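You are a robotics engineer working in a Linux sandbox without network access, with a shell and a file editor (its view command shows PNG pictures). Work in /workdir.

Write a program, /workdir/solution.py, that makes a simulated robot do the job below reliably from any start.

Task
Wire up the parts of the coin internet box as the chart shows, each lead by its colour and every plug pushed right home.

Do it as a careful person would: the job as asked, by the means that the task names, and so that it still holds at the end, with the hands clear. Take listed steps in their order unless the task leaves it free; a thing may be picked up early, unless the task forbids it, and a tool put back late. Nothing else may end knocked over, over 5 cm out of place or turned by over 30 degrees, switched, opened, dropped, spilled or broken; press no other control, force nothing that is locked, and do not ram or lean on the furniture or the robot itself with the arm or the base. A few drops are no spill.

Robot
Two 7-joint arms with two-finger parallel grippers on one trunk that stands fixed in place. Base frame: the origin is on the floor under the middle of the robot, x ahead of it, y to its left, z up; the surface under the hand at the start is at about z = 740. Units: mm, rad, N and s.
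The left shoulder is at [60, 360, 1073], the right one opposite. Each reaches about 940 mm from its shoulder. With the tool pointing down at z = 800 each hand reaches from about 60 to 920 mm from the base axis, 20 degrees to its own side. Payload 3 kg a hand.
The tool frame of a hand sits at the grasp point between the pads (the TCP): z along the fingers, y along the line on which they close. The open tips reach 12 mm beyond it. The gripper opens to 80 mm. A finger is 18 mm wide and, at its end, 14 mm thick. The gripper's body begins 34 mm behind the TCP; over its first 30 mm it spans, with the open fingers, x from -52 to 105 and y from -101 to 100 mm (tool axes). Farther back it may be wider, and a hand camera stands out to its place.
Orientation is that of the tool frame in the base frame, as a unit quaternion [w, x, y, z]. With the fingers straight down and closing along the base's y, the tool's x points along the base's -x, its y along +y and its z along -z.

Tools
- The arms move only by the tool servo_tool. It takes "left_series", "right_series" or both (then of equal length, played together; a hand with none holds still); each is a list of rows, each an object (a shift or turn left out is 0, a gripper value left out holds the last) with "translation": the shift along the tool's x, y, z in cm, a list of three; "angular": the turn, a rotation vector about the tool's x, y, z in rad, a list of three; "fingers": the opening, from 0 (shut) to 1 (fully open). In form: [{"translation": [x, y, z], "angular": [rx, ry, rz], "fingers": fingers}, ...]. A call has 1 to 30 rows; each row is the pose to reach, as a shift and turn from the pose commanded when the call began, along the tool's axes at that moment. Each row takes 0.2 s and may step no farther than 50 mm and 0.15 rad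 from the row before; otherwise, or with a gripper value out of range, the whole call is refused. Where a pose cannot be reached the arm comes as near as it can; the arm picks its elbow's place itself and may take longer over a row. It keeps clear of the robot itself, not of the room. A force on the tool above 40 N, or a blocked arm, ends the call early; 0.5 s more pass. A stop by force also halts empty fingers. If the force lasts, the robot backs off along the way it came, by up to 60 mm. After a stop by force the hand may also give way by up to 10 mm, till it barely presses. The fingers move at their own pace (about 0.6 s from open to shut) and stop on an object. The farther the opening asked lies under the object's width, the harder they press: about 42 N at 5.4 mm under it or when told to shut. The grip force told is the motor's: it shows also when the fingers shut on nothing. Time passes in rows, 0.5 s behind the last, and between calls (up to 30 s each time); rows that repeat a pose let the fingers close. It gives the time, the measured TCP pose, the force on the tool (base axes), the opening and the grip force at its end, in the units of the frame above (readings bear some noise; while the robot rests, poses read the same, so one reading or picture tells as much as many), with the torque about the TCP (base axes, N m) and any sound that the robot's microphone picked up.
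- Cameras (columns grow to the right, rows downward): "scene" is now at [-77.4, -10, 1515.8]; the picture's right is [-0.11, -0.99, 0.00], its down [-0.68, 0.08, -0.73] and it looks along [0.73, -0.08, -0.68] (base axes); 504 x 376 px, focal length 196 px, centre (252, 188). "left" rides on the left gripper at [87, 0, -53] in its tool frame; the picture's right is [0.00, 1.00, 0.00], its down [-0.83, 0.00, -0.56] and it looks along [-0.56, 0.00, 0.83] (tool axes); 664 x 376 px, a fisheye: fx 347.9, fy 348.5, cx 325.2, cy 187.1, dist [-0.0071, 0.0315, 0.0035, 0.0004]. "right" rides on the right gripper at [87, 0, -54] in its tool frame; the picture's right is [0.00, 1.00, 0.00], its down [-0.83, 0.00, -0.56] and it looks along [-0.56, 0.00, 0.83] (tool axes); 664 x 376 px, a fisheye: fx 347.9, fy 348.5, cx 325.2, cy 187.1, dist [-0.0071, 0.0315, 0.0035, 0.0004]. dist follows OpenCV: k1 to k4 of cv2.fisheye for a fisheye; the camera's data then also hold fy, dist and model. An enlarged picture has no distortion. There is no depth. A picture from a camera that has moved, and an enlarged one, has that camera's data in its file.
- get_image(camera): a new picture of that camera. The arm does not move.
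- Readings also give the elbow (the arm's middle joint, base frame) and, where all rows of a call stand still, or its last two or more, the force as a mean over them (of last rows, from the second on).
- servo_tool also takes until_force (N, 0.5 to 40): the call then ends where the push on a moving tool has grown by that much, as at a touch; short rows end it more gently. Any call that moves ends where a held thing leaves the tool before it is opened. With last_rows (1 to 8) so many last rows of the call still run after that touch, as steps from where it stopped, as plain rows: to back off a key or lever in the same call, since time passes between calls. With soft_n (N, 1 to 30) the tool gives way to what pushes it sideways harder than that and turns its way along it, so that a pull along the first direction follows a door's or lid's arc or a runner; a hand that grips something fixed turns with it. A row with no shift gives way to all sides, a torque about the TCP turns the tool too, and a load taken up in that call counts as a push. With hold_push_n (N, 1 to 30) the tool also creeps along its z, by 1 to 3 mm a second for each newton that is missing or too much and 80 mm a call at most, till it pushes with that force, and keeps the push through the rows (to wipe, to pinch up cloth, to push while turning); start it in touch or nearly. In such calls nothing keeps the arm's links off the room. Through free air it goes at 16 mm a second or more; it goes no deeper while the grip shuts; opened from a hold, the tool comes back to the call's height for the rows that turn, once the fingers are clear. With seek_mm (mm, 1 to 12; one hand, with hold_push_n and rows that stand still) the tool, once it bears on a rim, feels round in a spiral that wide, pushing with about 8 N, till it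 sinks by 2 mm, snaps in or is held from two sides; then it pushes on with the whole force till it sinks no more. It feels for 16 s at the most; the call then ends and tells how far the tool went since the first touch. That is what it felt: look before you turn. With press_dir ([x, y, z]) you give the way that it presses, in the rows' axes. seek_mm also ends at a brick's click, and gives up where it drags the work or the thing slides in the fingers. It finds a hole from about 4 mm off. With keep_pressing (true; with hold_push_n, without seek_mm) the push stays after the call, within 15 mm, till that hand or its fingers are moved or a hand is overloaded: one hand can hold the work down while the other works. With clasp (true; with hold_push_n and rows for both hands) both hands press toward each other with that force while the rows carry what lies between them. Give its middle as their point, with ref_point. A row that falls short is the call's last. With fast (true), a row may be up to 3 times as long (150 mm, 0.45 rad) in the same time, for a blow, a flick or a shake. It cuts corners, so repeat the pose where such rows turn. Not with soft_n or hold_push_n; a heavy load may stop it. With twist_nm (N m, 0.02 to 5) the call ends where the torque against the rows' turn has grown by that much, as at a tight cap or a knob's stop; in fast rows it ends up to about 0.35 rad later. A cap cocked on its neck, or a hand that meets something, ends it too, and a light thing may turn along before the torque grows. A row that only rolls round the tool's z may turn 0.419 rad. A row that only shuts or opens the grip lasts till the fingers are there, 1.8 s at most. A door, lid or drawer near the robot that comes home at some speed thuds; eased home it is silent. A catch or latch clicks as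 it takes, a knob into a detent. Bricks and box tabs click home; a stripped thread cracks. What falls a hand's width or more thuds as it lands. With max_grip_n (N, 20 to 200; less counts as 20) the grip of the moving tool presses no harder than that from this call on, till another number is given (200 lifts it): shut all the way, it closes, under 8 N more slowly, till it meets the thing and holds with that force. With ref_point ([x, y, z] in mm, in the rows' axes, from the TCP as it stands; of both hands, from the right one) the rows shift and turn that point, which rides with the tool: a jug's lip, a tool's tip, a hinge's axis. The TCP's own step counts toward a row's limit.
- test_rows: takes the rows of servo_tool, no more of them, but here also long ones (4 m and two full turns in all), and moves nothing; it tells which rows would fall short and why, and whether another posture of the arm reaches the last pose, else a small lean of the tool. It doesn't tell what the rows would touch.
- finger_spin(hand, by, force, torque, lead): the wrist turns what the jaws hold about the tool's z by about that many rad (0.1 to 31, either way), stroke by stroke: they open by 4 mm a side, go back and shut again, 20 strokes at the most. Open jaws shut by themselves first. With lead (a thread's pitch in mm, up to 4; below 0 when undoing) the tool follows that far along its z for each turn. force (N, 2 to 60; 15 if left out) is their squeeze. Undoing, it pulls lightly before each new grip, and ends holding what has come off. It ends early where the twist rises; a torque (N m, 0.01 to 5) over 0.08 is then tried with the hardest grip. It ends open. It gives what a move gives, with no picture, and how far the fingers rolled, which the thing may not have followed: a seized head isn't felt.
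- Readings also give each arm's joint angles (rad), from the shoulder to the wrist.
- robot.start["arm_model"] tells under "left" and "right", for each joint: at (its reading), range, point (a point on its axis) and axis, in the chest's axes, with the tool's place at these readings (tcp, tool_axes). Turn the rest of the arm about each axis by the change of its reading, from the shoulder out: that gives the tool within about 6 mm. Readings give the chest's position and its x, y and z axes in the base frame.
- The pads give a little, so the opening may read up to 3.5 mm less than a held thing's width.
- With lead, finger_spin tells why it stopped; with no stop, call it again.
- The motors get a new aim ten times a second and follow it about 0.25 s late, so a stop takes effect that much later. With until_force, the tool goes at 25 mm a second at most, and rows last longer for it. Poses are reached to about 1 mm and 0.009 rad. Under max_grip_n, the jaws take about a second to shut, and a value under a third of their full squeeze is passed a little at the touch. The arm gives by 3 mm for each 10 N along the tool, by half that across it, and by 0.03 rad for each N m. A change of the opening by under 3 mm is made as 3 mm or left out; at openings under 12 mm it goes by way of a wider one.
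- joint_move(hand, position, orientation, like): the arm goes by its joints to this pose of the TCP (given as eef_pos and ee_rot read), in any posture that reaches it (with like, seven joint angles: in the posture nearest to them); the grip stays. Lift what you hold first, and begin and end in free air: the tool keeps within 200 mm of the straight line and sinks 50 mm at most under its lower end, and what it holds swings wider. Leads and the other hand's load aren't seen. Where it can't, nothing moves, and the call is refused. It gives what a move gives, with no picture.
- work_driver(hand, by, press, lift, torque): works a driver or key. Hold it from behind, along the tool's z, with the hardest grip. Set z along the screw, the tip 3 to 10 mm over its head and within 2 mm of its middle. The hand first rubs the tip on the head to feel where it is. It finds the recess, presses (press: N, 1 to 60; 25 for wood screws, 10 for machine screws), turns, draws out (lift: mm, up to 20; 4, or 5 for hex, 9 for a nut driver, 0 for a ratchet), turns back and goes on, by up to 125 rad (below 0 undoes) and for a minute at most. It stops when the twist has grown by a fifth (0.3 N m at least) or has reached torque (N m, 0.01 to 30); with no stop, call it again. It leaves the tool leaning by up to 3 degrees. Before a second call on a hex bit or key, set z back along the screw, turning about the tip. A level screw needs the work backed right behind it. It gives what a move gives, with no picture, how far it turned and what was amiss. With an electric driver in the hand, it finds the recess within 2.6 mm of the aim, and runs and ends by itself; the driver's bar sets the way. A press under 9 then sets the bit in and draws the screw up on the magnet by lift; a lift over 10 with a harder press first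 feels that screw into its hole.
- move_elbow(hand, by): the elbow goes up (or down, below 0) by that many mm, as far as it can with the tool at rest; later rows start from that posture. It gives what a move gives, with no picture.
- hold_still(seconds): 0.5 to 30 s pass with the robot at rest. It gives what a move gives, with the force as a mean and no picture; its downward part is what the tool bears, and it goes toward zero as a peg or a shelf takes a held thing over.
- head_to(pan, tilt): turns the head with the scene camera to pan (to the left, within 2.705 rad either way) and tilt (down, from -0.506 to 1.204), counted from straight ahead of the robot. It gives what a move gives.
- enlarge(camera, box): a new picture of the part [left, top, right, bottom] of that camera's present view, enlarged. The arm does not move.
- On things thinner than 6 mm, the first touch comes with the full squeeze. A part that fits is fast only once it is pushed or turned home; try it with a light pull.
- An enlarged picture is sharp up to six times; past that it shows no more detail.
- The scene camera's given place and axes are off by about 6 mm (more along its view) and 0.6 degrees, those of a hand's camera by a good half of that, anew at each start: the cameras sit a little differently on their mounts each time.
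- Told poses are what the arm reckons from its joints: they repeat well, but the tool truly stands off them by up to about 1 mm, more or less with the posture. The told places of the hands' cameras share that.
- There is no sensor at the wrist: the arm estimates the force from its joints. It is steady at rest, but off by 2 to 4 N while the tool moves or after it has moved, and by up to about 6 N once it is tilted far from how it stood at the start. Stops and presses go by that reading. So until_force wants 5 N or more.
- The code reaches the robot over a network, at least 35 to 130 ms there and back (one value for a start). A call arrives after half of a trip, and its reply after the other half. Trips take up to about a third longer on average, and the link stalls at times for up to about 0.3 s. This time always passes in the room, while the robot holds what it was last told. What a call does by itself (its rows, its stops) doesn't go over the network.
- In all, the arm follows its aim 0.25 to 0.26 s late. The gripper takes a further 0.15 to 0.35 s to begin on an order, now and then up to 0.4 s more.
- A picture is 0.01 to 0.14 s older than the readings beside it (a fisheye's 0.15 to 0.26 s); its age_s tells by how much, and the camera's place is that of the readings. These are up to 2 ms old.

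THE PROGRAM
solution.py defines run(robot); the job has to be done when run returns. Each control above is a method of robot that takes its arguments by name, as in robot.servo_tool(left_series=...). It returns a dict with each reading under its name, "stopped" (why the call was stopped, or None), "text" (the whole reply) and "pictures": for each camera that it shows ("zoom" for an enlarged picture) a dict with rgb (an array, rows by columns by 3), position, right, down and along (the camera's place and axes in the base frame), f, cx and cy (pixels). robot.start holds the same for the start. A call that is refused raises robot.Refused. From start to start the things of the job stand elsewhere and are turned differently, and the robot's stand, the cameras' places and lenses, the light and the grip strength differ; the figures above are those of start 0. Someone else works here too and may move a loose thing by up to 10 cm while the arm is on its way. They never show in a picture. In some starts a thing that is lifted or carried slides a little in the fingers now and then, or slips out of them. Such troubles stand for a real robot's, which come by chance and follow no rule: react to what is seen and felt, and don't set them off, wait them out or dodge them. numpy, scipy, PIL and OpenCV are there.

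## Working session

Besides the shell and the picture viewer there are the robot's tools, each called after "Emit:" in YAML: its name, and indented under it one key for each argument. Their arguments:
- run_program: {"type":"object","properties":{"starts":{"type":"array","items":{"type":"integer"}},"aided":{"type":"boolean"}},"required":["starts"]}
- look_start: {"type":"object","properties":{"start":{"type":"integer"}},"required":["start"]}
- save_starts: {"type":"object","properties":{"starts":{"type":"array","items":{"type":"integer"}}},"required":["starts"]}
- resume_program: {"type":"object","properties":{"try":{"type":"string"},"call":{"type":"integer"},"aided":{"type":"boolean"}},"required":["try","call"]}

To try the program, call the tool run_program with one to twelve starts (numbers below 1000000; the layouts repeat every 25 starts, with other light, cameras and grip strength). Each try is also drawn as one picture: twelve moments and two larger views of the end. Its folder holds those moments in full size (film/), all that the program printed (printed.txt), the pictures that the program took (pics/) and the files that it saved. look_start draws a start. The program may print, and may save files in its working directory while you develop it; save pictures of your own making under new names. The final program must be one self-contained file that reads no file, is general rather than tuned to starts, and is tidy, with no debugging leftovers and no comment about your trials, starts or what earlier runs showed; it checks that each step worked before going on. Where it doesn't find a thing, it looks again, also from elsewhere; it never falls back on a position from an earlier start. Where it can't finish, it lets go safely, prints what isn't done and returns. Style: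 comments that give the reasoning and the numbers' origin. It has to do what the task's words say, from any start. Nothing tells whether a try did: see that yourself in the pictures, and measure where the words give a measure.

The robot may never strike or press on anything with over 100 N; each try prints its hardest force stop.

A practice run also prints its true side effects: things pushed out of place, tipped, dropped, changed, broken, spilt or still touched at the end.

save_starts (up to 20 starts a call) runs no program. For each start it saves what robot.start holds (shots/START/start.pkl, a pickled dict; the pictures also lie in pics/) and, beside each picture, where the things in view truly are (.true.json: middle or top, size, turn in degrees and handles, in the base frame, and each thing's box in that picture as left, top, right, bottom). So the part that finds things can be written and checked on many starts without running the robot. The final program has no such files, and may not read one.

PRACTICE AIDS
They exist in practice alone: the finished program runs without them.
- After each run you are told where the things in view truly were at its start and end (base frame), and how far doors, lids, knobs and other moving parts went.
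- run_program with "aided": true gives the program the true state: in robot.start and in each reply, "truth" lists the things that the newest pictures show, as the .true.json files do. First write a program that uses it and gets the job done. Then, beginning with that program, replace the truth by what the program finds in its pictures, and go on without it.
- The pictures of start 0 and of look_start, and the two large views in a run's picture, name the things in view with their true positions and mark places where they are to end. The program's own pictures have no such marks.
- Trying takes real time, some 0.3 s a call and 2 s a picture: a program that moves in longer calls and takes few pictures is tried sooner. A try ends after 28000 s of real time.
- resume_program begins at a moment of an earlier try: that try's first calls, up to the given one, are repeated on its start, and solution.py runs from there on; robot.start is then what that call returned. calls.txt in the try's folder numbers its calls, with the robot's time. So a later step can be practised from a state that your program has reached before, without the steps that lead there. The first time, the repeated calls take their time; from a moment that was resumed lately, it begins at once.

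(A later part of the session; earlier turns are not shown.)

```bash
cd /workdir; cat src/6_plan.py
```

```text
# ------------------------------------------------------------------ planning

# pose and opening are those of the grip; goal is a socket, or the pose at which to let go.
Step = namedtuple("Step", "cost action plug hand pose opening goal")

MARGIN = 1.3  # least gap to anything fixed; the calibrated hand is good to under 1 mm
CARRY = 62.0  # lift that takes a held plug over the seated ones, whose tops are at 50
SHIFT = 26.0  # lift that takes it over lying plugs; no more, since its cable drags what lies on it

# Side grips as (pitch, TCP behind the body's front, cost).  The hand leans so that it clears the
# boxes' faces, but beyond 33 its camera meets the table.  Only the steep grip clears the antenna.
SIDE_GRIPS = ((25, 18.0, 0.0), (28, 21.0, 0.3), (31, 23.8, 0.6))
# Heights of the pads' lowest edge: deep for a firm hold, or just over a loose cable.
SIDE_HEIGHTS = ((2.8, 0.0), (4.8, 0.5))
# End-to-end pinches as (extra yaw, pitch, the pads' lowest edge short of the plug's axis, cost).
# The steeper ones reach nearer the boxes; the last turn the camera away over their tops.
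PINCHES = ((0, 25, 3.5, 0.0), (0, 29, 3.5, 0.3), (0, 33, 3.5, 0.8), (0, 33, 5.0, 1.5), (0, 35, 6.0, 2.5),
           (180, -33, 4.0, 3.0), (180, -36, 5.5, 3.5))
PINCH_HEIGHT, PINCH_OPENING = 8.8, 64.0  # the pads pass over cables, and round a plug 52 long
# A plug held end to end rolls as the hand's pitch changes; past 41 degrees it falls on its face.
ROLLS, ROLL_ANGLE = ((0, 33, 3.5, 0.0), (180, -37, 3.5, 0.0)), 70.0

# Places where a plug may be put, all within the survey's pictures.
SPOT_X, SPOT_Y = np.arange(-216.0, -7, 8), np.arange(-636.0, 441, 12)
SPOTS = np.array(list(itertools.product(SPOT_X, SPOT_Y)))


def nearest_spots(places):
    return (np.abs(places[:, :1] - SPOT_X).argmin(1) * len(SPOT_Y) + np.abs(places[:, 1:2] - SPOT_Y).argmin(1))


def way_down(pose):
    """Waypoints to just over a grip, coming from the robot's side to stay off the boxes."""
    return [shifted(pose, x=-35, z=85), shifted(pose, x=-6, z=32), shifted(pose, z=15)]


def way_across(pose, goal):
    """From a grip on the table to just over the pose at which to let go."""
    way = [shifted(pose, x=-3, z=12), shifted(pose, x=-12, z=SHIFT)]
    if pose[0] > -53:  # straight out first, since turning takes room
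        way.append(np.r_[-65.0, way[-1][1:]])
    return [*way, shifted(goal, z=SHIFT), shifted(goal, z=9)]


def way_to_socket(pose, ready):
    """From a side grip on the table to the pose ready in front of a socket.

    The hand turns to face the boxes while it is still far enough out to do so.
    """
    over = np.r_[min(pose[0] - 6, OPEN_X - 8), pose[1], pose[2] + CARRY, pose[3:]]
    facing = np.r_[-95.0, ready[1], pose[2] + CARRY, ready[3:]]
    return [shifted(pose, z=15), shifted(pose, x=-6, z=32), over, facing, shifted(ready, x=-8, z=8), ready]


def hold_of(plug, pose):
    """Where the middle of the plug is in the tool once the jaws have centred it."""
    return (plug.place - pose[:3]) @ tool_axes(pose) * (1, 0, 1)


def home_pose(step):
    return pose_with(hold_of(step.plug, step.pose), seated(step.goal).place, 0.0, step.pose[4])


def trailing(chain, goals):
    """Where the far end of a chain ends up when its first link is drawn straight to each goal."""
    links = [np.tile(point, (len(goals), 1)) for point in chain]
    for share in np.linspace(0, 1, 13)[1:]:
        links[0] = chain[0] + share * (goals - chain[0])
        for n in range(1, len(chain)):
            links[n] = tethered(links[n], links[n - 1], np.linalg.norm(chain[n] - chain[n - 1]))
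    return links[-1]


def cheapest(steps, is_possible):
    return next(filter(is_possible, sorted(steps, key=lambda step: step.cost)), None)


class Planner:
    """Chooses the next step for one look at the table.

    Costs are in no unit: 1 is a slight drawback, and 10 a likely failure.
    """

    def __init__(self, table, history):
        self.table, self.arms, self.history = table, table.arms, history
        places = {socket: np.array([table.edge, socket.y]) for socket in table.open}  # for plugs not seen
        places.update({self.socket_for(plug): plug.place[:2].copy() for plug in table.plugs})
        on_top = {(colour, plug.colour) for plug in table.plugs for colour in table.lying_on(plug)}
        self.outlook = Outlook(places, on_top)
        self.prospects = functools.cache(self.prospects)

    def socket_for(self, plug):
        """A lead's left plug goes to its left socket, so that the cable doesn't cross itself."""
        def alike(things):
            return [thing for thing in things if (thing.colour, thing.kind) == (plug.colour, plug.kind)]

        sockets, twins = alike(self.table.open), [twin for twin in alike(self.table.plugs) if twin is not plug]
        if twins:
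            return sockets[0] if plug.place[1] > twins[0].place[1] else sockets[-1]
        return min(sockets, key=lambda socket: abs(socket.y - plug.place[1]))

    def prospects(self, socket):
        """How the trouble to come would grow if the plug for that socket were moved to each of SPOTS."""
        now, colour = self.outlook, socket.colour
        places = {**now.places, socket: SPOTS}
        for twin in now.leads[colour] - {socket}:
            places[twin] = tethered(places[twin], SPOTS, CABLE_LENGTH[colour] + 2 * (HALF_BODY + RELIEF))
        return Outlook(places, now.on_top | {(colour, other) for other in CABLE_LENGTH}).after() - now.after()

    def past(self, plug, action):
        """The earlier steps of that kind that left the plug where it is."""
        return [step for step in self.history if step.action == action and step.plug.colour == plug.colour
                and np.linalg.norm(step.plug.place - plug.place) < 14]

    def fits(self, pose, opening, but=None):
        """Whether the hand can come down to that pose."""
        plugs = [plug for plug in (*self.table.plugs, *self.table.half_in.values()) if plug is not but]
        way = [pose, shifted(pose, z=5), shifted(pose, z=10), *way_down(pose), np.mean(way_down(pose)[:2], 0)]
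        return all(self.arms.clearance(at, opening, plugs) >= MARGIN for at in way)

    def priced(self, step):
        """Adds the cost of cables in the way, and of earlier tries, the more so the more alike they were."""
        tries = sum(2.0 + 2.0 * (past.hand == step.hand) * ((np.abs(past.pose - step.pose).max() < (20, 2.5)).sum())
                    for past in self.past(step.plug, step.action))
        return step._replace(cost=step.cost + tries + self.table.caught(step)
                             + self.table.clutter(step.pose, step.opening))

    # Steps that end in a socket.

    def side_grips(self, plug, socket, hands):
        """Ways to take a plug by its sides, camera behind it, that also work at its socket."""
        for hand, askew, (pitch, back, lean_cost), (height, height_cost) in itertools.product(
                hands, (0, 12, -12, 24, -24), SIDE_GRIPS, SIDE_HEIGHTS):
            # The jaws square up a plug that lies askew, about the middle of the pads' touch.
            yaw = wrist_yaw(hand, plug.heading + askew)
            touch = plug.place + turn(plug.heading)[:, 0] * (HALF_BODY - back + 3)
            pose = pose_with(PAD_EDGE, (0, 0, height), yaw, pitch)
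            pose[:2] = (touch - 3 * turn(yaw)[:, 0])[:2]
            step = Step(lean_cost + height_cost + (askew / 17) ** 2, "plug in", plug, hand, pose, None, socket)
            strain = self.arms.strain(hand, pose) + self.arms.strain(hand, home_pose(step))
            if np.isfinite(strain) and self.arms.clearance(home_pose(step), plug.kind.width + 8) >= MARGIN:
                for room, room_cost in ((16, 0.0), (8, 0.6)):
                    opening = plug.kind.width + room + 30 * abs(np.sin(np.radians(askew)))
                    yield step._replace(cost=step.cost + room_cost + strain, opening=opening)

    def plug_in(self, plug, hands=HANDS):
        """The best way to plug it in straight from where it lies, or None."""
        steps = map(self.priced, self.side_grips(plug, self.socket_for(plug), hands))
        return cheapest(steps, lambda step: self.fits(step.pose, step.opening))

    def press(self, socket):
        """The best way to take hold of a plug that stands in its socket, or None."""
        plug, steps = self.table.half_in[socket], []
        for hand, (pitch, back, cost) in itertools.product(HANDS, SIDE_GRIPS):
            pose = pose_with(PAD_EDGE, (0, socket.y, SOCKET_Z - 3.2), 0.0, pitch)
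            pose[0] = plug.place[0] + HALF_BODY - back
            cost += self.arms.strain(hand, pose) + 3 * len(self.past(plug, "press"))
            step = Step(cost, "press", plug, hand, pose, plug.kind.width + 12, socket)
            if np.isfinite(cost) and self.arms.clearance(home_pose(step), step.opening) >= MARGIN:
                steps.append(step)
        return cheapest(steps, lambda step: self.fits(step.pose, step.opening))

    # Steps that end on the table.

    def spot_costs(self, plug, spots):
        """How bad each spot is for that plug: it should be bare, well on the table, and ease what is to come."""
        table = self.table
        around = np.array(list(itertools.product((-14, 0, 14), (-24, -8, 8, 24))))
        others = np.min([gaps for name, gaps in table.gaps.items() if name != tint(plug.colour)], 0)
        costs = (np.clip(8 - others[cells(spots[:, None] + around)], 0, 8).mean(1) / 2
                 + np.clip(table.edge + 55 - spots[:, 0], 0, None) / 25
                 + np.clip(spots[:, 0] - OPEN_X + 8, 0, 30) / 30
                 + self.prospects(self.socket_for(plug))[nearest_spots(spots)])
        for other in table.plugs:
            if other is not plug:
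                costs += np.clip(65 - np.linalg.norm(spots - other.place[:2], axis=1), 0, None) / 16
        costs[(spots[:, 0] < table.edge + 28) | (np.linalg.norm(spots - plug.place[:2], axis=1) < 25)] = np.inf
        return costs

    def too_far(self, colour, places, length):
        """Whether that much cable is too short to reach from the lead's fixed end to each place."""
        anchor = self.table.anchor(colour)
        return anchor is not None and np.hypot(np.linalg.norm(places - anchor[:2], axis=1), anchor[2]) > length - 25

    def can_carry(self, step, goal):
        way = way_across(step.pose, goal)
        return self.fits(goal, step.opening, step.plug) and all(
            self.arms.clearance(at, step.opening) >= MARGIN for at in np.linspace(way[-3], way[-2], 6))

    def first_with_goal(self, grips, with_goal):
        """The best of the few cheapest grips that fit and have somewhere to go, or None."""
        grips = sorted(map(self.priced, grips), key=lambda step: step.cost)
        grips = itertools.islice((step for step in grips if self.fits(step.pose, step.opening)), 8)
        return cheapest(itertools.islice(filter(None, map(with_goal, grips)), 3), bool)

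    def pinches(self, action, plug, hands, sides, kinds, height):
        """Ways to take a plug end to end: the hand then lies along the boxes."""
        for hand, side, askew, (flip, pitch, short, cost) in itertools.product(
                hands, sides, (0, 7, -7, 14, -14), kinds):
            lean = plug.heading + side
            edge = (*(plug.place - short * turn(lean)[:, 0])[:2], height)
            pose = pose_with(PAD_EDGE * (np.sign(pitch), 1, 1), edge, wrist_yaw(hand, lean + askew + flip), pitch)
            cost += (askew / 10) ** 2 + self.arms.strain(hand, pose) + (wrapped(pose[3]) / 130) ** 2
            if np.isfinite(cost) and self.arms.clearance(pose, PINCH_OPENING) >= MARGIN:
                yield Step(cost, action, plug, hand, pose, PINCH_OPENING, None)

    def with_resting_place(self, step):
        """A pinch with the best pose to put its plug down at, or None.

        That is a good spot from which a side grip works.  The plug is turned somewhat
        toward the boxes, because its cable turns it back when it is let go.
        """
        plug, socket = step.plug, self.socket_for(step.plug)
        heading = np.sign(plug.heading) * max(min(abs(plug.heading), 68), abs(plug.heading) - 55)
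        ways = SPOTS - plug.place[:2]
        # A cable follows a pull; pushed back, it buckles in some direction.
        pushed = np.clip(-ways @ turn(plug.heading)[:2, 0] - 30, 0, None)
        costs = self.spot_costs(plug, SPOTS) + np.linalg.norm(ways, axis=1) / 150 + pushed / 40
        backs = SPOTS - (HALF_BODY + RELIEF) * turn(heading)[:2, 0]
        costs[near_boxes(SPOTS) | self.too_far(plug.colour, backs, CABLE_LENGTH[plug.colour])] = np.inf
        middle, height, pitch = plug.place, plug.place[2], step.pose[4]
        if step.action == "roll":  # it is let go just over the table, since the pads then lie beside it
            middle, height = np.r_[middle[:2], plug.kind.width / 2], plug.kind.width / 2 + 3.5
            pitch -= np.sign(pitch) * ROLL_ANGLE
        hold = (middle - step.pose[:3]) @ tool_axes(step.pose)
        for index in np.argsort(costs)[:200]:
            goal = pose_with(hold, (*SPOTS[index], height), step.pose[3] + heading - plug.heading, pitch)
            cost = costs[index] + self.arms.strain(step.hand, goal)
            if np.isfinite(cost) and self.can_carry(step, goal):
                settled = Plug(plug.colour, plug.kind, (*SPOTS[index], plug.place[2]), heading + np.sign(heading) * 15)
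                if any(self.arms.clearance(grip.pose, grip.opening) >= MARGIN
                       for grip in self.side_grips(settled, socket, HANDS)):
                    return step._replace(cost=step.cost + cost, goal=goal)
        return None

    def fetch(self, plug, hands=HANDS):
        """The best way to carry it to a better place, or None."""
        return self.first_with_goal(self.pinches("fetch", plug, hands, (90, -90), PINCHES, PINCH_HEIGHT),
                                    self.with_resting_place)

    def roll(self, plug, hands=HANDS):
        """The best way to roll it off its side, or None.  If its cable has rolled it back, the other way."""
        rolls = sum(step.action == "roll" and step.plug.colour == plug.colour for step in self.history)
        height = plug.kind.width / 2 + 2.9  # the pads just miss the cone
        return self.first_with_goal(self.pinches("roll", plug, hands, [90 * (-1) ** rolls], ROLLS, height),
                                    self.with_resting_place)

    def cable_grips(self, plug, cable, hands):
        """Ways to take a cable that lies on the table, fingers upright; goal tells at which of its points."""
        for index, hand, flip, askew in itertools.product(
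                range(3, min(len(cable) - 2, 50), 2), hands, (0, 180), (0, 25, -25)):
            along = cable[index - 2] - cable[index + 2]
            yaw = wrist_yaw(hand, np.degrees(np.arctan2(along[1], along[0])) + flip + askew)
            pose = np.r_[cable[index], PAD_EDGE[2] + MARGIN + 0.1, yaw, 0.0]
            cost = index * STRIDE / 60 + (askew / 25) ** 2 + self.arms.strain(hand, pose)
            in_view = self.table.gaps[tint(plug.colour)][cells(pose)] < 1
            if np.isfinite(cost) and pose[0] > self.table.edge + 12 and in_view:
                yield Step(cost, "tug", plug, hand, pose, 24.0, index)
                if not askew:
                    yield Step(cost + 0.8, "tug", plug, hand, pose, 14.0, index)

    def with_tug_goal(self, step, cable, unseen):
        """A cable grip with the best pose to draw it to, or None.  unseen: cable beyond the traced part."""
        plug, index = step.plug, step.goal
        way_out = (cable[0] - cable[2]) / (2 * STRIDE)
        chain = [*cable[index::-4], cable[0] + way_out * (unseen + HALF_BODY + RELIEF)]
        ways = SPOTS[::2] - step.pose[:2]
        ways = ways[(np.linalg.norm(ways, axis=1) < 260) & (np.abs(SPOTS[::2, 1] + 80) < 480)]
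        goals = step.pose[:2] + ways
        # What trails is less sure than what is carried, so the goal has to be good for 20 mm more or less.
        costs = np.mean([self.spot_costs(plug, trailing(chain, goals + more * ways / 260)) for more in (-30, 30)], 0)
        costs += np.linalg.norm(ways, axis=1) / 150
        length = CABLE_LENGTH[plug.colour] - index * STRIDE - unseen
        costs[(goals[:, 0] < self.table.edge + 25) | self.too_far(plug.colour, goals, length)] = np.inf
        run = cable[index + 2] - cable[index - 2]
        for best in np.argsort(costs)[:150]:
            swing = wrapped(np.degrees(np.arctan2(ways[best, 1], ways[best, 0]) - np.arctan2(run[1], run[0])))
            goal = np.r_[goals[best], step.pose[2] + 3, step.pose[3] + np.clip(swing, -50, 50), 0.0]
            cost = costs[best] + self.arms.strain(step.hand, goal)
            if np.isfinite(cost) and self.can_carry(step, goal):
                return step._replace(cost=step.cost + cost, goal=goal)
        return None

    def tug(self, plug, hands=HANDS):
        """The best way to draw it into the open by its cable, or None.  A plug that wasn't seen has no match."""
        if plug.match:
            cable, unseen = self.table.cable_of(plug), 0.0
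        else:
            cable = self.table.cable_to_missing(plug.colour)[::-1]
            unseen = np.clip(CABLE_LENGTH[plug.colour] - len(cable) * STRIDE, 10, 120)
        return self.first_with_goal(self.cable_grips(plug, cable, hands),
                                    lambda step: self.with_tug_goal(step, cable, unseen))

    def missing_plugs(self):
        """A stand-in, where its cable was last seen, for each plug that should lie loose and wasn't found."""
        found = {self.socket_for(plug) for plug in self.table.plugs}
        for colour, socket in {socket.colour: socket for socket in self.table.open if socket not in found}.items():
            cable = self.table.cable_to_missing(colour)
            if len(cable):
                yield Plug(colour, socket.kind, (*cable[-1], 6.0), 0.0)

    # The choice.

    def choose(self):
        """The best step of all, or None."""
        table, outlook = self.table, self.outlook
        options = [(-20, self.press(socket)) for socket in table.half_in]
        # A plug that hangs over the edge comes first.  One that is hidden may yet be uncovered.
        options += [(-20 if plug.place[0] < table.edge + 12 else 8, self.tug(plug)) for plug in self.missing_plugs()]
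        stuck = set()
        for plug in table.plugs:
            step = None if self.past(plug, "on its side") else self.plug_in(plug)
            trouble = outlook.starting_with(self.socket_for(plug)) - outlook.after()
            options.append((trouble + 8 * plug.covered, step))
            if step is None or step.cost > 5:
                stuck.add(plug)

        def best():
            return min(((rank + step.cost, step) for rank, step in options if step),
                       key=lambda pair: pair[0], default=(np.inf, None))

        for plug in table.plugs:
            # A move that has to be made anyway is no loss; by the boxes, the outlook already counts it.
            # Every move of a lead makes the next one dearer, so that they come to an end.
            moves = sum(step.plug.colour == plug.colour and step.action != "plug in" for step in self.history)
            rank = MOVE_COST * (plug not in stuck or near_boxes(plug.place)) + moves / 2
            if rank + self.prospects(self.socket_for(plug)).min() < best()[0] - 1:
                carry = self.roll if self.past(plug, "on its side") else self.fetch
                options.append((rank + 8 * plug.covered, carry(plug)))
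                if plug in stuck:
                    options.append((rank + (6 if carry == self.roll else 1.5), self.tug(plug)))
        return best()[1]

    def revise(self, step):
        """The same kind of step by the same hand, planned again on what a closer look showed."""
        if step.action == "press":
            return step
        again = getattr(self, step.action.replace(" ", "_"))(step.plug, [step.hand])
        if again is None or (again.cost > step.cost + 6 and not self.past(step.plug, step.action)):
            raise Setback(f"from near by, the {step.plug.colour} lead can't be gripped as planned")
        return again
```

```bash
cd /workdir; cat src/7_work.py src/9_dev.py
```

```text
# ---------------------------------------------------------------- the steps

PUSHES = (18.0, 27.0, 33.0)  # N; a latch takes 5 to 25, a stop overshoots by 3, and the robot stops at 40
UNDER = 16.0  # a plug held this far under its socket leaves the socket in view
HIGH = 215.0  # from this height on, the whole hand is over the tallest box
MOST_STEPS = 50
# Ways to slip out from under a hooked lead, as changes of pose: back, to each side, and turning.
ESCAPES = ((-10, 0, 0, 0, 0), (-70, 0, 0, 0, 0), (-20, 90, 0, 0, 0), (-20, -150, 0, 0, 0),
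           (-20, 60, 0, 50, -30), (0, 0, 0, -100, 0))


def other(hand):
    return HANDS[1 - HANDS.index(hand)]


def parked(arms, hand):
    """High up before its own shoulder, out of the other arm's way."""
    return np.r_[-230.0, arms.shoulder(hand)[1] + 70 * SIDE[hand], 400.0, 0.0, -20.0]


def come_closer(arms, table, step):
    """Parks the other hand and looks at the grip from near by, as steeply as the arm's reach allows."""
    hand, spot = step.hand, np.r_[step.pose[:2], 6.0]
    views = [camera_facing(spot, 300, pitch, above=14) for pitch in (-12, -4, 4, 12, 20)]
    views = [np.r_[min(view[0], -70), view[1], max(view[2], HIGH), view[3:]] for view in views]
    view = min(views, key=lambda view: arms.strain(hand, view))
    arms.move({other(hand): [parked(arms, other(hand))]})
    arms.move({hand: [view]}, rest=True)
    if step.action != "press":
        table.look_closer(hand, spot, step.plug)


def check_reach(arms, step):
    goal = home_pose(step) if isinstance(step.goal, Socket) else step.goal
    if not arms.can_follow(step.hand, [way_down(step.pose)[0], step.pose, shifted(goal, x=-30, z=20), goal]):
        raise Setback(f"the {step.plug.colour} lead is out of the {step.hand} arm's reach")


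def take(arms, step, force):
    """Comes down round the plug or cable, feeling its way, and shuts.  Returns the opening."""
    hand, above = step.hand, way_down(step.pose)
    arms.move({hand: [np.r_[min(above[0][0], OPEN_X - 25), above[0][1], HIGH, above[0][3:]]]}, step.opening, rest=True)
    arms.move({hand: above})
    # The pads should end a little over the table.  For a cable they go as low as they can,
    # which may be on another cable that runs under it.
    deeper, higher = (0.6, 6.0) if step.action == "tug" else (0.0, 2.5)
    arms.feel(hand, shifted(step.pose, z=-deeper), TOUCH, 2.0)
    if arms.tool(hand)[0][2] > step.pose[2] + higher:
        raise Setback(f"the fingers landed on something by the {step.plug.colour} lead")
    return arms.grip(hand, 0, force)


def put_down(arms, hand, pose, opening):
    """Lowers what the hand holds till it touches the table, and lets go."""
    arms.feel(hand, shifted(pose, z=0.5), TOUCH, 2.0)
    arms.grip(hand, opening)


def relocate(arms, step):
    """Fetches or rolls a plug, or tugs its cable.  A light grip is enough for each."""
    hand, width = step.hand, take(arms, step, 20)
    # A pinch reads 27 on the body and up to 52 on tip and cone; a cable reads about 3.
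    if not (1 < width < 6 if step.action == "tug" else width > 20):
        raise Setback(f"the grip on the {step.plug.colour} lead reads {width:.1f} mm")
    arms.move({hand: way_across(step.pose, step.goal)}, until_force=SNAG)
    put_down(arms, hand, step.goal, step.opening)


def push_home(arms, hand, home, kind, seek):
    """Pushes the held plug into the socket before it; returns whether the latch was heard.

    The latch starts to bear 4 mm before home and clicks 2 mm before it, so there is
    one more push after the click.  A plug may sit some mm off along the fingers, so
    every push ends by force, not at a place.
    """
    def clicked():
        return "snap" in str(arms.reading.get("heard"))

    def short_of_home():
        return home[0] - arms.tool(hand)[0][0]

    def push(force):
        # At 3.3 N a mm; the hand itself never gets more than 4 mm past home.
        arms.feel(hand, np.r_[home[0] + 4 + force / 3.3, line], force, 0.7)
        return clicked()

    line = home[1:]
    arms.feel(hand, shifted(home, x=4), 9.0, 1.5)
    latched = clicked() or push(PUSHES[0])
    if not latched and seek and short_of_home() > kind.tip - 3:  # on the rim: the arm feels round for the hole
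        forward = arms.tool(hand)[1][0]
        arms.servo({hand: [arms.pose(hand)] * 5}, hold_push_n=14, seek_mm=5, press_dir=forward.tolist())
        latched, line = clicked(), arms.pose(hand)[1:]
    for force in PUSHES[1:]:
        latched = latched or (short_of_home() < kind.tip + 2 and push(force))
    if latched:
        push(PUSHES[0])
    # Take the push off before the jaws open, or the hand would spring into the box.
    arms.servo({hand: [np.r_[arms.tool(hand)[0][0] - 0.5, line]] * 2})
    return latched


def aim_at(arms, hand, plug, socket, hold):
    """The home pose, corrected by one picture that shows both the held plug and its socket."""
    place, axes = arms.tool(hand)
    view = arms.look(hand, seated(socket).place - (20, 0, 7), 26)
    held = Plug(plug.colour, plug.kind, place + axes @ hold, 0.0)
    rear = find_rear_edge(view, held)
    front = find_front_edge(view, held, socket, rear)
    # A plug whose cable held its back up was taken nose down; the hand leans to level it.
    # The two edges give the tilt about 1 degree too large, and a hole takes 3 degrees.
    droop = np.degrees(np.arctan((rear - front) / (2 * HALF_BODY - 1))) - 1
    droop = min(droop, 12) if droop > 3 else 0
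    hold = hold + (front + HALF_BODY * np.tan(np.radians(droop))) * axes[2]
    target, hole = seated(socket).place, find_socket(view, socket, (3, 3))
    if hole is not None:
        target += hole - (0, socket.y, SOCKET_Z)
    return pose_with(hold, target, 0.0, arms.pose(hand)[4] + droop)


def plug_in(arms, step):
    """Takes a plug from the table, or one that is half in, and pushes it home."""
    hand, plug, socket = step.hand, step.plug, step.goal
    width = take(arms, step, 200)
    if abs(width + 0.8 - plug.kind.width) > 1.3:  # the pads give 0.8
        arms.tried.discard(socket)
        on_side = abs(width + 0.8 - plug.kind.height) < 0.7
        raise (OnItsSide if on_side else Setback)(f"the grip on the {plug.colour} plug reads {width:.1f} mm")
    hold = hold_of(plug, arms.pose(hand))
    home = pose_with(hold, seated(socket).place, 0.0, step.pose[4])
    ready = shifted(home, x=-plug.kind.tip - 8, z=-UNDER)
    latched = step.action == "press" and push_home(arms, hand, home, plug.kind, seek=False)
    for attempt in range(0 if latched else 2):
        if attempt == 0 and step.action == "plug in":
            arms.move({hand: way_to_socket(arms.pose(hand), ready)}, rest=True, until_force=SNAG)
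        else:
            draw_out(arms, hand, ready)
            arms.move({hand: [ready]}, rest=True, until_force=SNAG)
        if abs(arms.opening(hand) - width) > 1:
            raise Setback(f"the {plug.colour} plug slipped")
        home = aim_at(arms, hand, plug, socket, hold)
        arms.move({hand: [np.r_[ready[0], home[1:]]]})
        arms.tried.add(socket)
        latched = push_home(arms, hand, home, plug.kind, seek=attempt > 0)
        if latched:
            break
    if not latched:
        draw_out(arms, hand, ready)
        raise Setback(f"the {plug.colour} plug did not latch in {socket.name}")
    arms.seated.add(socket)
    arms.latches[socket] += 1
    arms.grip(hand, plug.kind.width + 10)
    arms.move({hand: [shifted(arms.pose(hand), x=-3, z=14), shifted(arms.pose(hand), x=-15, z=35)]},
              but=socket, until_force=SNAG)


def draw_out(arms, hand, ready):
    """Draws the held plug straight back from its socket."""
    arms.feel(hand, np.r_[ready[0], arms.pose(hand)[1:]], 35.0, 2.0)
    arms.arrived(hand)


def let_go(arms, step):
    """After a setback: lays whatever the hand still holds back where it came from, and opens it."""
    hand, pose = step.hand, arms.pose(step.hand)
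    if arms.reading[f"{hand}_gripper_force"] < 5:
        return
    rest = step.pose
    if step.action == "press":  # it came from the socket; it goes on the table before it
        rest = np.r_[OPEN_X, rest[1], rest[2] - SOCKET_Z + 6.5, rest[3:]]
    try:
        if arms.opening(hand) > 1 and np.linalg.norm((pose - step.pose)[:3]) > 6:
            level = rest[2] + (CARRY if isinstance(step.goal, Socket) else SHIFT)
            out = np.r_[min(pose[0], -95 if abs(pose[3]) < 30 else OPEN_X - 8), pose[1], level, pose[3:]]
            over = np.r_[min(rest[0] - 6, OPEN_X - 8), rest[1], level, rest[3:]]
            if np.linalg.norm((pose - rest)[:2]) < 15:
                out = over = pose
            arms.move({hand: [out, over, *way_down(rest)[1:]]}, until_force=SNAG + 6)
            put_down(arms, hand, rest, step.opening)
    finally:
        arms.grip(hand, step.opening)


def lift_clear(arms, hand, force):
    """Takes an empty hand up out of the leads, unless one pulls on it with that force."""
    pose = arms.pose(hand)
    if pose[2] < 75:
        arms.move({hand: [shifted(pose, x=-3, z=14), np.r_[pose[0] - 10, pose[1], 80, pose[3:]]]}, until_force=force)
    if pose[2] < HIGH - 5:
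        # Wide open, the fingers can't carry a plug off between them.
        top = np.r_[min(pose[0] - 20, OPEN_X - 25), pose[1], max(pose[2], 150), pose[3:]]
        arms.move({hand: [top, np.r_[top[:2], HIGH, top[3:]]]}, FULL_OPENING, until_force=force)


def rise(arms, hand):
    """Lifts the hand clear.  If it has hooked a lead, it slackens that and slips out to some side."""
    for escape in ESCAPES:
        try:
            return lift_clear(arms, hand, SNAG)
        except Setback as setback:
            print("Setback:", setback)
        pose = arms.pose(hand)
        low = np.r_[pose[:2], min(pose[2] + 14, 85), pose[3:]]
        with contextlib.suppress(Setback):
            arms.move({hand: [low, low + escape]}, 30 if pose[2] > 75 else None, until_force=SNAG)
    return lift_clear(arms, hand, 30)  # at worst that pulls a plug out, which the next look shows


def stand_over_table(arms, postures):
    """Brings both hands to their survey poses, undoing any twist that the arms have taken on."""
    for hand in HANDS:
        rise(arms, hand)
    try:
        arms.move({hand: [survey_pose(hand)] for hand in HANDS}, FULL_OPENING, rest=True)
        twisted = [hand for hand in postures if np.abs(arms.joints(hand) - postures[hand]).max() > 1.0]
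    except Setback:
        twisted = list(postures)
    for hand in twisted:
        arms.take_posture(hand, survey_pose(hand), postures[hand])
    if twisted:
        arms.move({hand: [survey_pose(hand)] for hand in HANDS}, rest=True)


def wire_up(arms):
    arms.move({hand: [survey_pose(hand)] for hand in HANDS}, rest=True)
    postures, history, edge, idle = {hand: arms.joints(hand) for hand in HANDS}, [], None, 0
    while len(history) < MOST_STEPS and idle < 3:
        table = Table(arms, edge)
        if len(arms.seated) == len(SOCKETS):
            return
        planner, edge = Planner(table, history), table.edge
        step = planner.choose()
        if step is None:
            idle += 1
        else:
            try:
                come_closer(arms, table, step)
                step = planner.revise(step)
                check_reach(arms, step)
                (plug_in if isinstance(step.goal, Socket) else relocate)(arms, step)
            except (Setback, arms.robot.Refused) as setback:
                print("Setback:", setback)
                with contextlib.suppress(Setback):
                    let_go(arms, step)
                if isinstance(setback, OnItsSide):
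                    step = step._replace(action="on its side")
            history.append(step)
        stand_over_table(arms, postures)


def run(robot):
    arms = Arms(robot)
    try:
        calibrate(arms)
        wire_up(arms)
    except (Setback, robot.Refused) as setback:
        print("Stopped:", setback)
    undone = [socket.name for socket in SOCKETS if socket not in arms.seated]
    print("Not plugged in: " + ", ".join(undone) if undone else "All nine plugs are home.")


# ---- dev wrapper (not in the final file)
import pickle as _pk, time as _t, traceback as _tb
_LOG = open('log.txt', 'w'); _echo = print; _PICS = []; _T0 = _t.time()
def print(*a): _echo(f'[{_N[0]}]', *a, file=_LOG, flush=True)
_N = [0]; _TRUTH = [None]; _ARMS = [None]
class _Proxy:
    def __init__(s, r): s._r = r; s.start = r.start; s.Refused = r.Refused
    def __getattr__(s, name):
        f = getattr(s._r, name)
        def g(**k):
            r = f(**k); _N[0] += 1
            if 'truth' in r and name == 'enlarge': _TRUTH[0] = r['truth']
            if 'short' in r['text'] and name != 'test_rows': print('   text:', r['text'][:300].replace('\n', ' '))
            if name == 'test_rows':
                if 'short' in r['text']: print('   test:', r['text'][:230])
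            elif name != 'enlarge':
                h = [x[:-7] for x in k if x.endswith('_series')] or [k.get('hand', 'left')]
                o = {a: b for a, b in k.items() if not a.endswith('_series') and a != 'press_dir'}
                n = len(k.get(h[0] + '_series', []))
                a = _ARMS[0]; p = (np.array(r[h[0] + '_eef_pos']) - a.origin) @ turn(a.yaw)
                print('   .', name[:5], h[0][0] * len(h), n, o or '', p.round(1).tolist(), 'F', r[h[0] + '_contact_force'], 'o', r[h[0] + '_opening'], r.get('heard') or '', (r['stopped'] or '').replace('the force on the tool', 'F').replace('changed by as much as was asked', 'asked').split(';')[0][11:80], 't', r['clock'], 'J', np.round(r[h[0] + '_joint angles'][4:], 1).tolist())
            return r
        return g
_ai = Arms.__init__
def _init(s, r): _ai(s, r); _ARMS[0] = s
Arms.__init__ = _init
_look = Arms.look
def _look2(s, hand, target, span):
    v = _look(s, hand, target, span)
    p = {k: v.picture[k] for k in ('f', 'cx', 'cy')}
    _PICS.append(dict(n=_N[0], hand=hand, target=np.array(target, float), span=span, pic=p, jpg=None, eye=v.eye, axes=v.axes, tool=s.tool(hand), opening=s.opening(hand), origin=s.origin.copy(), yaw=s.yaw, seated=[k.name for k in s.seated], truth=_TRUTH[0], mount=s.mount[hand].copy()))
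    return v
Arms.look = _look2
_ti = Table.__init__
def _ti2(s, *a, **k):
    _ti(s, *a, **k)
    print('TABLE', ' '.join(f"{p.colour[0]}{'U' if p.kind == USB else ''}({p.place[0]:.0f},{p.place[1]:.0f}|{p.heading:.0f}|{p.match:.1f})" for p in sorted(s.plugs, key=lambda p: (p.colour, p.place[1]))), 'MISSING' * (len(s.plugs) < len(s.open)), '|', ' '.join(_G)); _G.clear()
Table.__init__ = _ti2
_cal = calibrate
def calibrate(arms):
    _cal(arms); print('CAL', arms.origin.round(1), round(arms.yaw, 2), arms.mount['left'].round(1), arms.mount['right'].round(1))
_run = run
_rev = Planner.revise
def _show(tag, s):
    print(tag, s.action, s.plug.colour, s.hand, s.plug.place[:2].round().tolist(), round(s.plug.heading), 'pose', s.pose.round().tolist(), 'o', round(s.opening), 'c', round(s.cost, 1), s.goal.name if isinstance(s.goal, Socket) else s.goal.round().tolist())
def _rev2(p, s):
    try: s = _rev(p, s)
    except Setback: _show('PLANNED', s); raise
    _show('STEP', s); return s
Planner.revise = _rev2
_aim = aim_at
def aim_at(arms, hand, plug, socket, hold):
    h = _aim(arms, hand, plug, socket, hold); n = pose_with(hold, seated(socket).place, 0.0, arms.pose(hand)[4])
    print('hole', (h - n)[1:3].round(1), 'home', h[0].round(1), 'hold', hold.round(1), 'droop', round(h[4] - n[4], 1)); return h
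_fis = find_in_socket; _G = []
def find_in_socket(c, s):
    g = _fis(c, s); _G.append(f'{s.colour[0]}{s.y}:{g}'); return g
def run(robot):
    try: _run(_Proxy(robot))
    except BaseException:
        print(_tb.format_exc()); _echo('CRASH', _tb.format_exc()[-200:])
    finally:
        print('real', round(_t.time() - _T0)); _pk.dump(_PICS, open('log.pkl', 'wb'))
```

```bash
cd /workdir; cp -r src src_v3; cp solution.py dev/solution_v3_dev.py; cat dev/lib.py dev/replay.py; cat dev/brief.sh dev/steps.sh dev/calls.sh; ls dev runs | tr '\n' ' '; nproc; free -g | head -2
```

```text
import sys,glob,types,pickle,time,numpy as np,cv2
from PIL import Image
def module():
    m=types.ModuleType('sol'); exec(compile(''.join(open(f).read() for f in sorted(glob.glob('/workdir/src/[1-8]_*.py'))),'/workdir/solution.py','exec'),m.__dict__); return m
S=module(); sys.modules['sol']=S
def q2R(q): return S.Rotation.from_quat([*q[1:],q[0]]).as_matrix()
def save(a,n='dev/t.png'): Image.fromarray(np.clip(a,0,255).astype('uint8')).save(n)
import os,re
import json
def looks(run):
    L=pickle.load(open(f'runs/{run}/log.pkl','rb'))
    F=sorted(glob.glob(f'runs/{run}/pics/*_zoom.png'),key=lambda f:int(os.path.basename(f).split('_')[0]));k=0
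    for l in L:
        k0=k
        while k<len(F):
            j=json.load(open(F[k][:-4]+'.json'));k+=1
            if abs(j['f']-l['pic']['f'])<0.2 and abs(j['cx']-l['pic']['cx'])<0.2 and abs(j['cy']-l['pic']['cy'])<0.2: l['file']=F[k-1];break
        else: k=k0
        l['run']=run
    return [l for l in L if 'file' in l]
def truth_plugs(l):
    out=[]
    for t in l['truth'] or []:
        if t['name'].endswith('plug'): out.append((t['name'].split()[0],np.array(t['centre'])-(790,round((l['origin'][1]+15)/50)*50-15,740),S.wrapped(t['yaw']+90),t['tilt'],t))
    return out
def view(l):
    return S.View(dict(l['pic'],rgb=np.array(Image.open(l['file']).convert('RGB'))),l['eye'],l['axes'])
def sheet(ims,cols,size=None):
    if size: ims=[cv2.resize(i,(size,int(size*i.shape[0]/i.shape[1])),interpolation=cv2.INTER_AREA) for i in ims]
    h=max(i.shape[0] for i in ims);w=max(i.shape[1] for i in ims)
    out=np.zeros((h*((len(ims)+cols-1)//cols),w*cols,3),np.uint8)
    for k,i in enumerate(ims): out[k//cols*h:k//cols*h+i.shape[0],k%cols*w:k%cols*w+i.shape[1]]=i
    return out
from lib import *
class Fake(S.Arms):
    def __init__(s,L,n):
        Q=[l for l in L if l['span']==185 and l['n']<=n];k=max(i for i,l in enumerate(Q) if l['eye'][2]>430);s.Q=Q[k-3:]
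        l=s.Q[0];s.origin,s.yaw,s.fixtures=l['origin'],l['yaw'],S.FIXTURES
        s.seated={k for k in S.SOCKETS if k.name in l['seated']};s.tried=set(s.seated);s.latches=S.Counter({k:1 for k in s.seated});s.k=0;s.near=[l for l in L if l['span']==75 and l['n']>s.Q[-1]['n']][:1]
    def move(s,*a,**k): pass
    def look(s,hand,target,span):
        if span==75: return view(s.near[0])
        l=s.Q[s.k%len(s.Q)];s.k+=1;return view(l)
def history(run,n):
    H=[]
    for t in open(f'runs/{run}/log.txt'):
        m=re.match(r'\[(\d+)\] (?:STEP|PLANNED) (plug in|\w+) (\w+) (\w+) (\[.*?\]) (\S+) pose (\[.*?\]) o (\d+)',t)
        if m and int(m[1])<n: H.append(S.Step(0,m[2],S.Plug(m[3],None,[*eval(m[5]),6],float(m[6])),m[4],np.array(eval(m[7])),float(m[8]),None))
    return H
_L={}
def load(run,n):
    run=run.replace('s','_start') if 'start' not in run else run
    L=_L.setdefault(run,None) or looks(run);_L[run]=L;a=Fake(L,n);T=S.Table(a,-220.);return T,S.Planner(T,history(run,a.Q[0]['n']))
def show(k): return 'NONE' if not k else f"{k.action} {k.plug.colour} {k.hand} {k.plug.place[:2].round().astype(int).tolist()} c{k.cost:.1f} {k.pose.round().astype(int).tolist()} o{k.opening:.0f} {k.goal.name if isinstance(k.goal,S.Socket) else k.goal.round().astype(int).tolist()}"
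def plugs(T): return ' '.join(f"{p.colour[0]}{'U'*(p.kind==S.USB)}({p.place[0]:.0f},{p.place[1]:.0f}|{p.heading:.0f}|{p.match:.1f}{'|c%.2f'%p.covered if p.covered>.02 else ''})" for p in sorted(T.plugs,key=lambda p:(p.colour,p.place[1])))
if __name__=='__main__':
    for a in sys.argv[1:]:
        if a=='-v': continue
        r,n=a.split(':');T,P=load(r,int(n));t0=time.time();st=P.choose()
        print(a,show(st),f'{time.time()-t0:.0f}s out {float(P.outlook.after()):.1f}')
        if '-v' in sys.argv:
            print('   ',plugs(T))
            for p in T.plugs:
                s=P.socket_for(p);print('     ',p.colour,s.name,'trouble %.1f'%(P.outlook.starting_with(s)-P.outlook.after()),'gain %.1f'%P.prospects(s).min(),show(P.plug_in(p)))
#!/bin/bash
# brief.sh RUN : one line per step
for d in /workdir/runs/$1_start*; do echo "== $(basename $d) steps $(grep -c 'STEP' $d/log.txt) $(tail -1 $d/log.txt)"; grep -E 'Setback|MISSING|Stopped|PLANNED|Not plugged|All nine|Error|text:|STEP (tug|press)|limit' $d/log.txt | cut -c1-${2:-170}; done
#!/bin/bash
# steps.sh RUN_startS [from] [to]: compact steps
grep -E 'STEP|Setback|PLANNED' /workdir/runs/$1/log.txt | sed 's/\.0\b//g; s/the force on the tool changed.*/asked/; s/; the commanded.*//; s/STEP //; s/, /,/g' | awk -v a=${2:-0} -v b=${3:-9999} '{n=substr($1,2)+0; if(n>=a&&n<=b) print}'
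#!/bin/bash
# calls.sh RUN_startS from to
grep -v TABLE /workdir/runs/$1/log.txt | awk -v a=$2 -v b=$3 '{n=substr($1,2)+0; if(n>=a&&n<=b) print}' | sed "s/\.0\b//g; s/the force on the tool changed.*/asked/; s/, /,/g; s/   \. servo//; s/'until_force'/uf/; s/'max_grip_n'/mg/; s/ t [0-9.]* J.*//; s/([a-z]* hand)//; s/  */ /g" | cut -c1-${4:-130}
dev: ba.py base.py brief.sh cal.py calls.sh collect.py geo.py h_a.png h_b.png h_c.png h_d.png h_e.png inhand.py inhand2.py latch.py lib.py m_a.png m_b.png m_c.png mont.py mosaic.py mount_cam.pkl mount_eef.pkl mount_mean.pkl obs.pkl pushes.py replay.py seats.py show.py solution_v2_dev.py solution_v3_dev.py starts.py steps.sh t.png t.py t2.png t2.py t_edge.py t_gap.py t_hold.py t_plan.py t_plan2.py t_pre.py t_stats.py t_survey.py t_tilt.py t_twin.py tr.py  runs: 002_start1 004_start0 005_start0 006_start0 007_start0 008_start0 009_start0 010_start0 011_start0 011_start7 012_start0 012_start2 012_start24 012_start3 012_start4 012_start8 013_start0 013_start1 013_start10 013_start11 013_start2 013_start3 013_start4 013_start5 013_start6 013_start7 013_start8 013_start9 014_start0 014_start1 014_start3 014_start4 015_start0 015_start11 015_start2 015_start23 015_start24 015_start3 015_start4 015_start5 016_start101 016_start106 016_start107 016_start108 016_start109 016_start110 016_start112 016_start113 016_start114 016_start115 016_start116 016_start117 017_start105 017_start108 017_start110 017_start113 017_start117 017_start118 017_start119 017_start120 017_start121 017_start122 017_start123 017_start124 2
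               total        used        free      shared  buff/cache   available
Mem:               3           0           3           0           0           3
```

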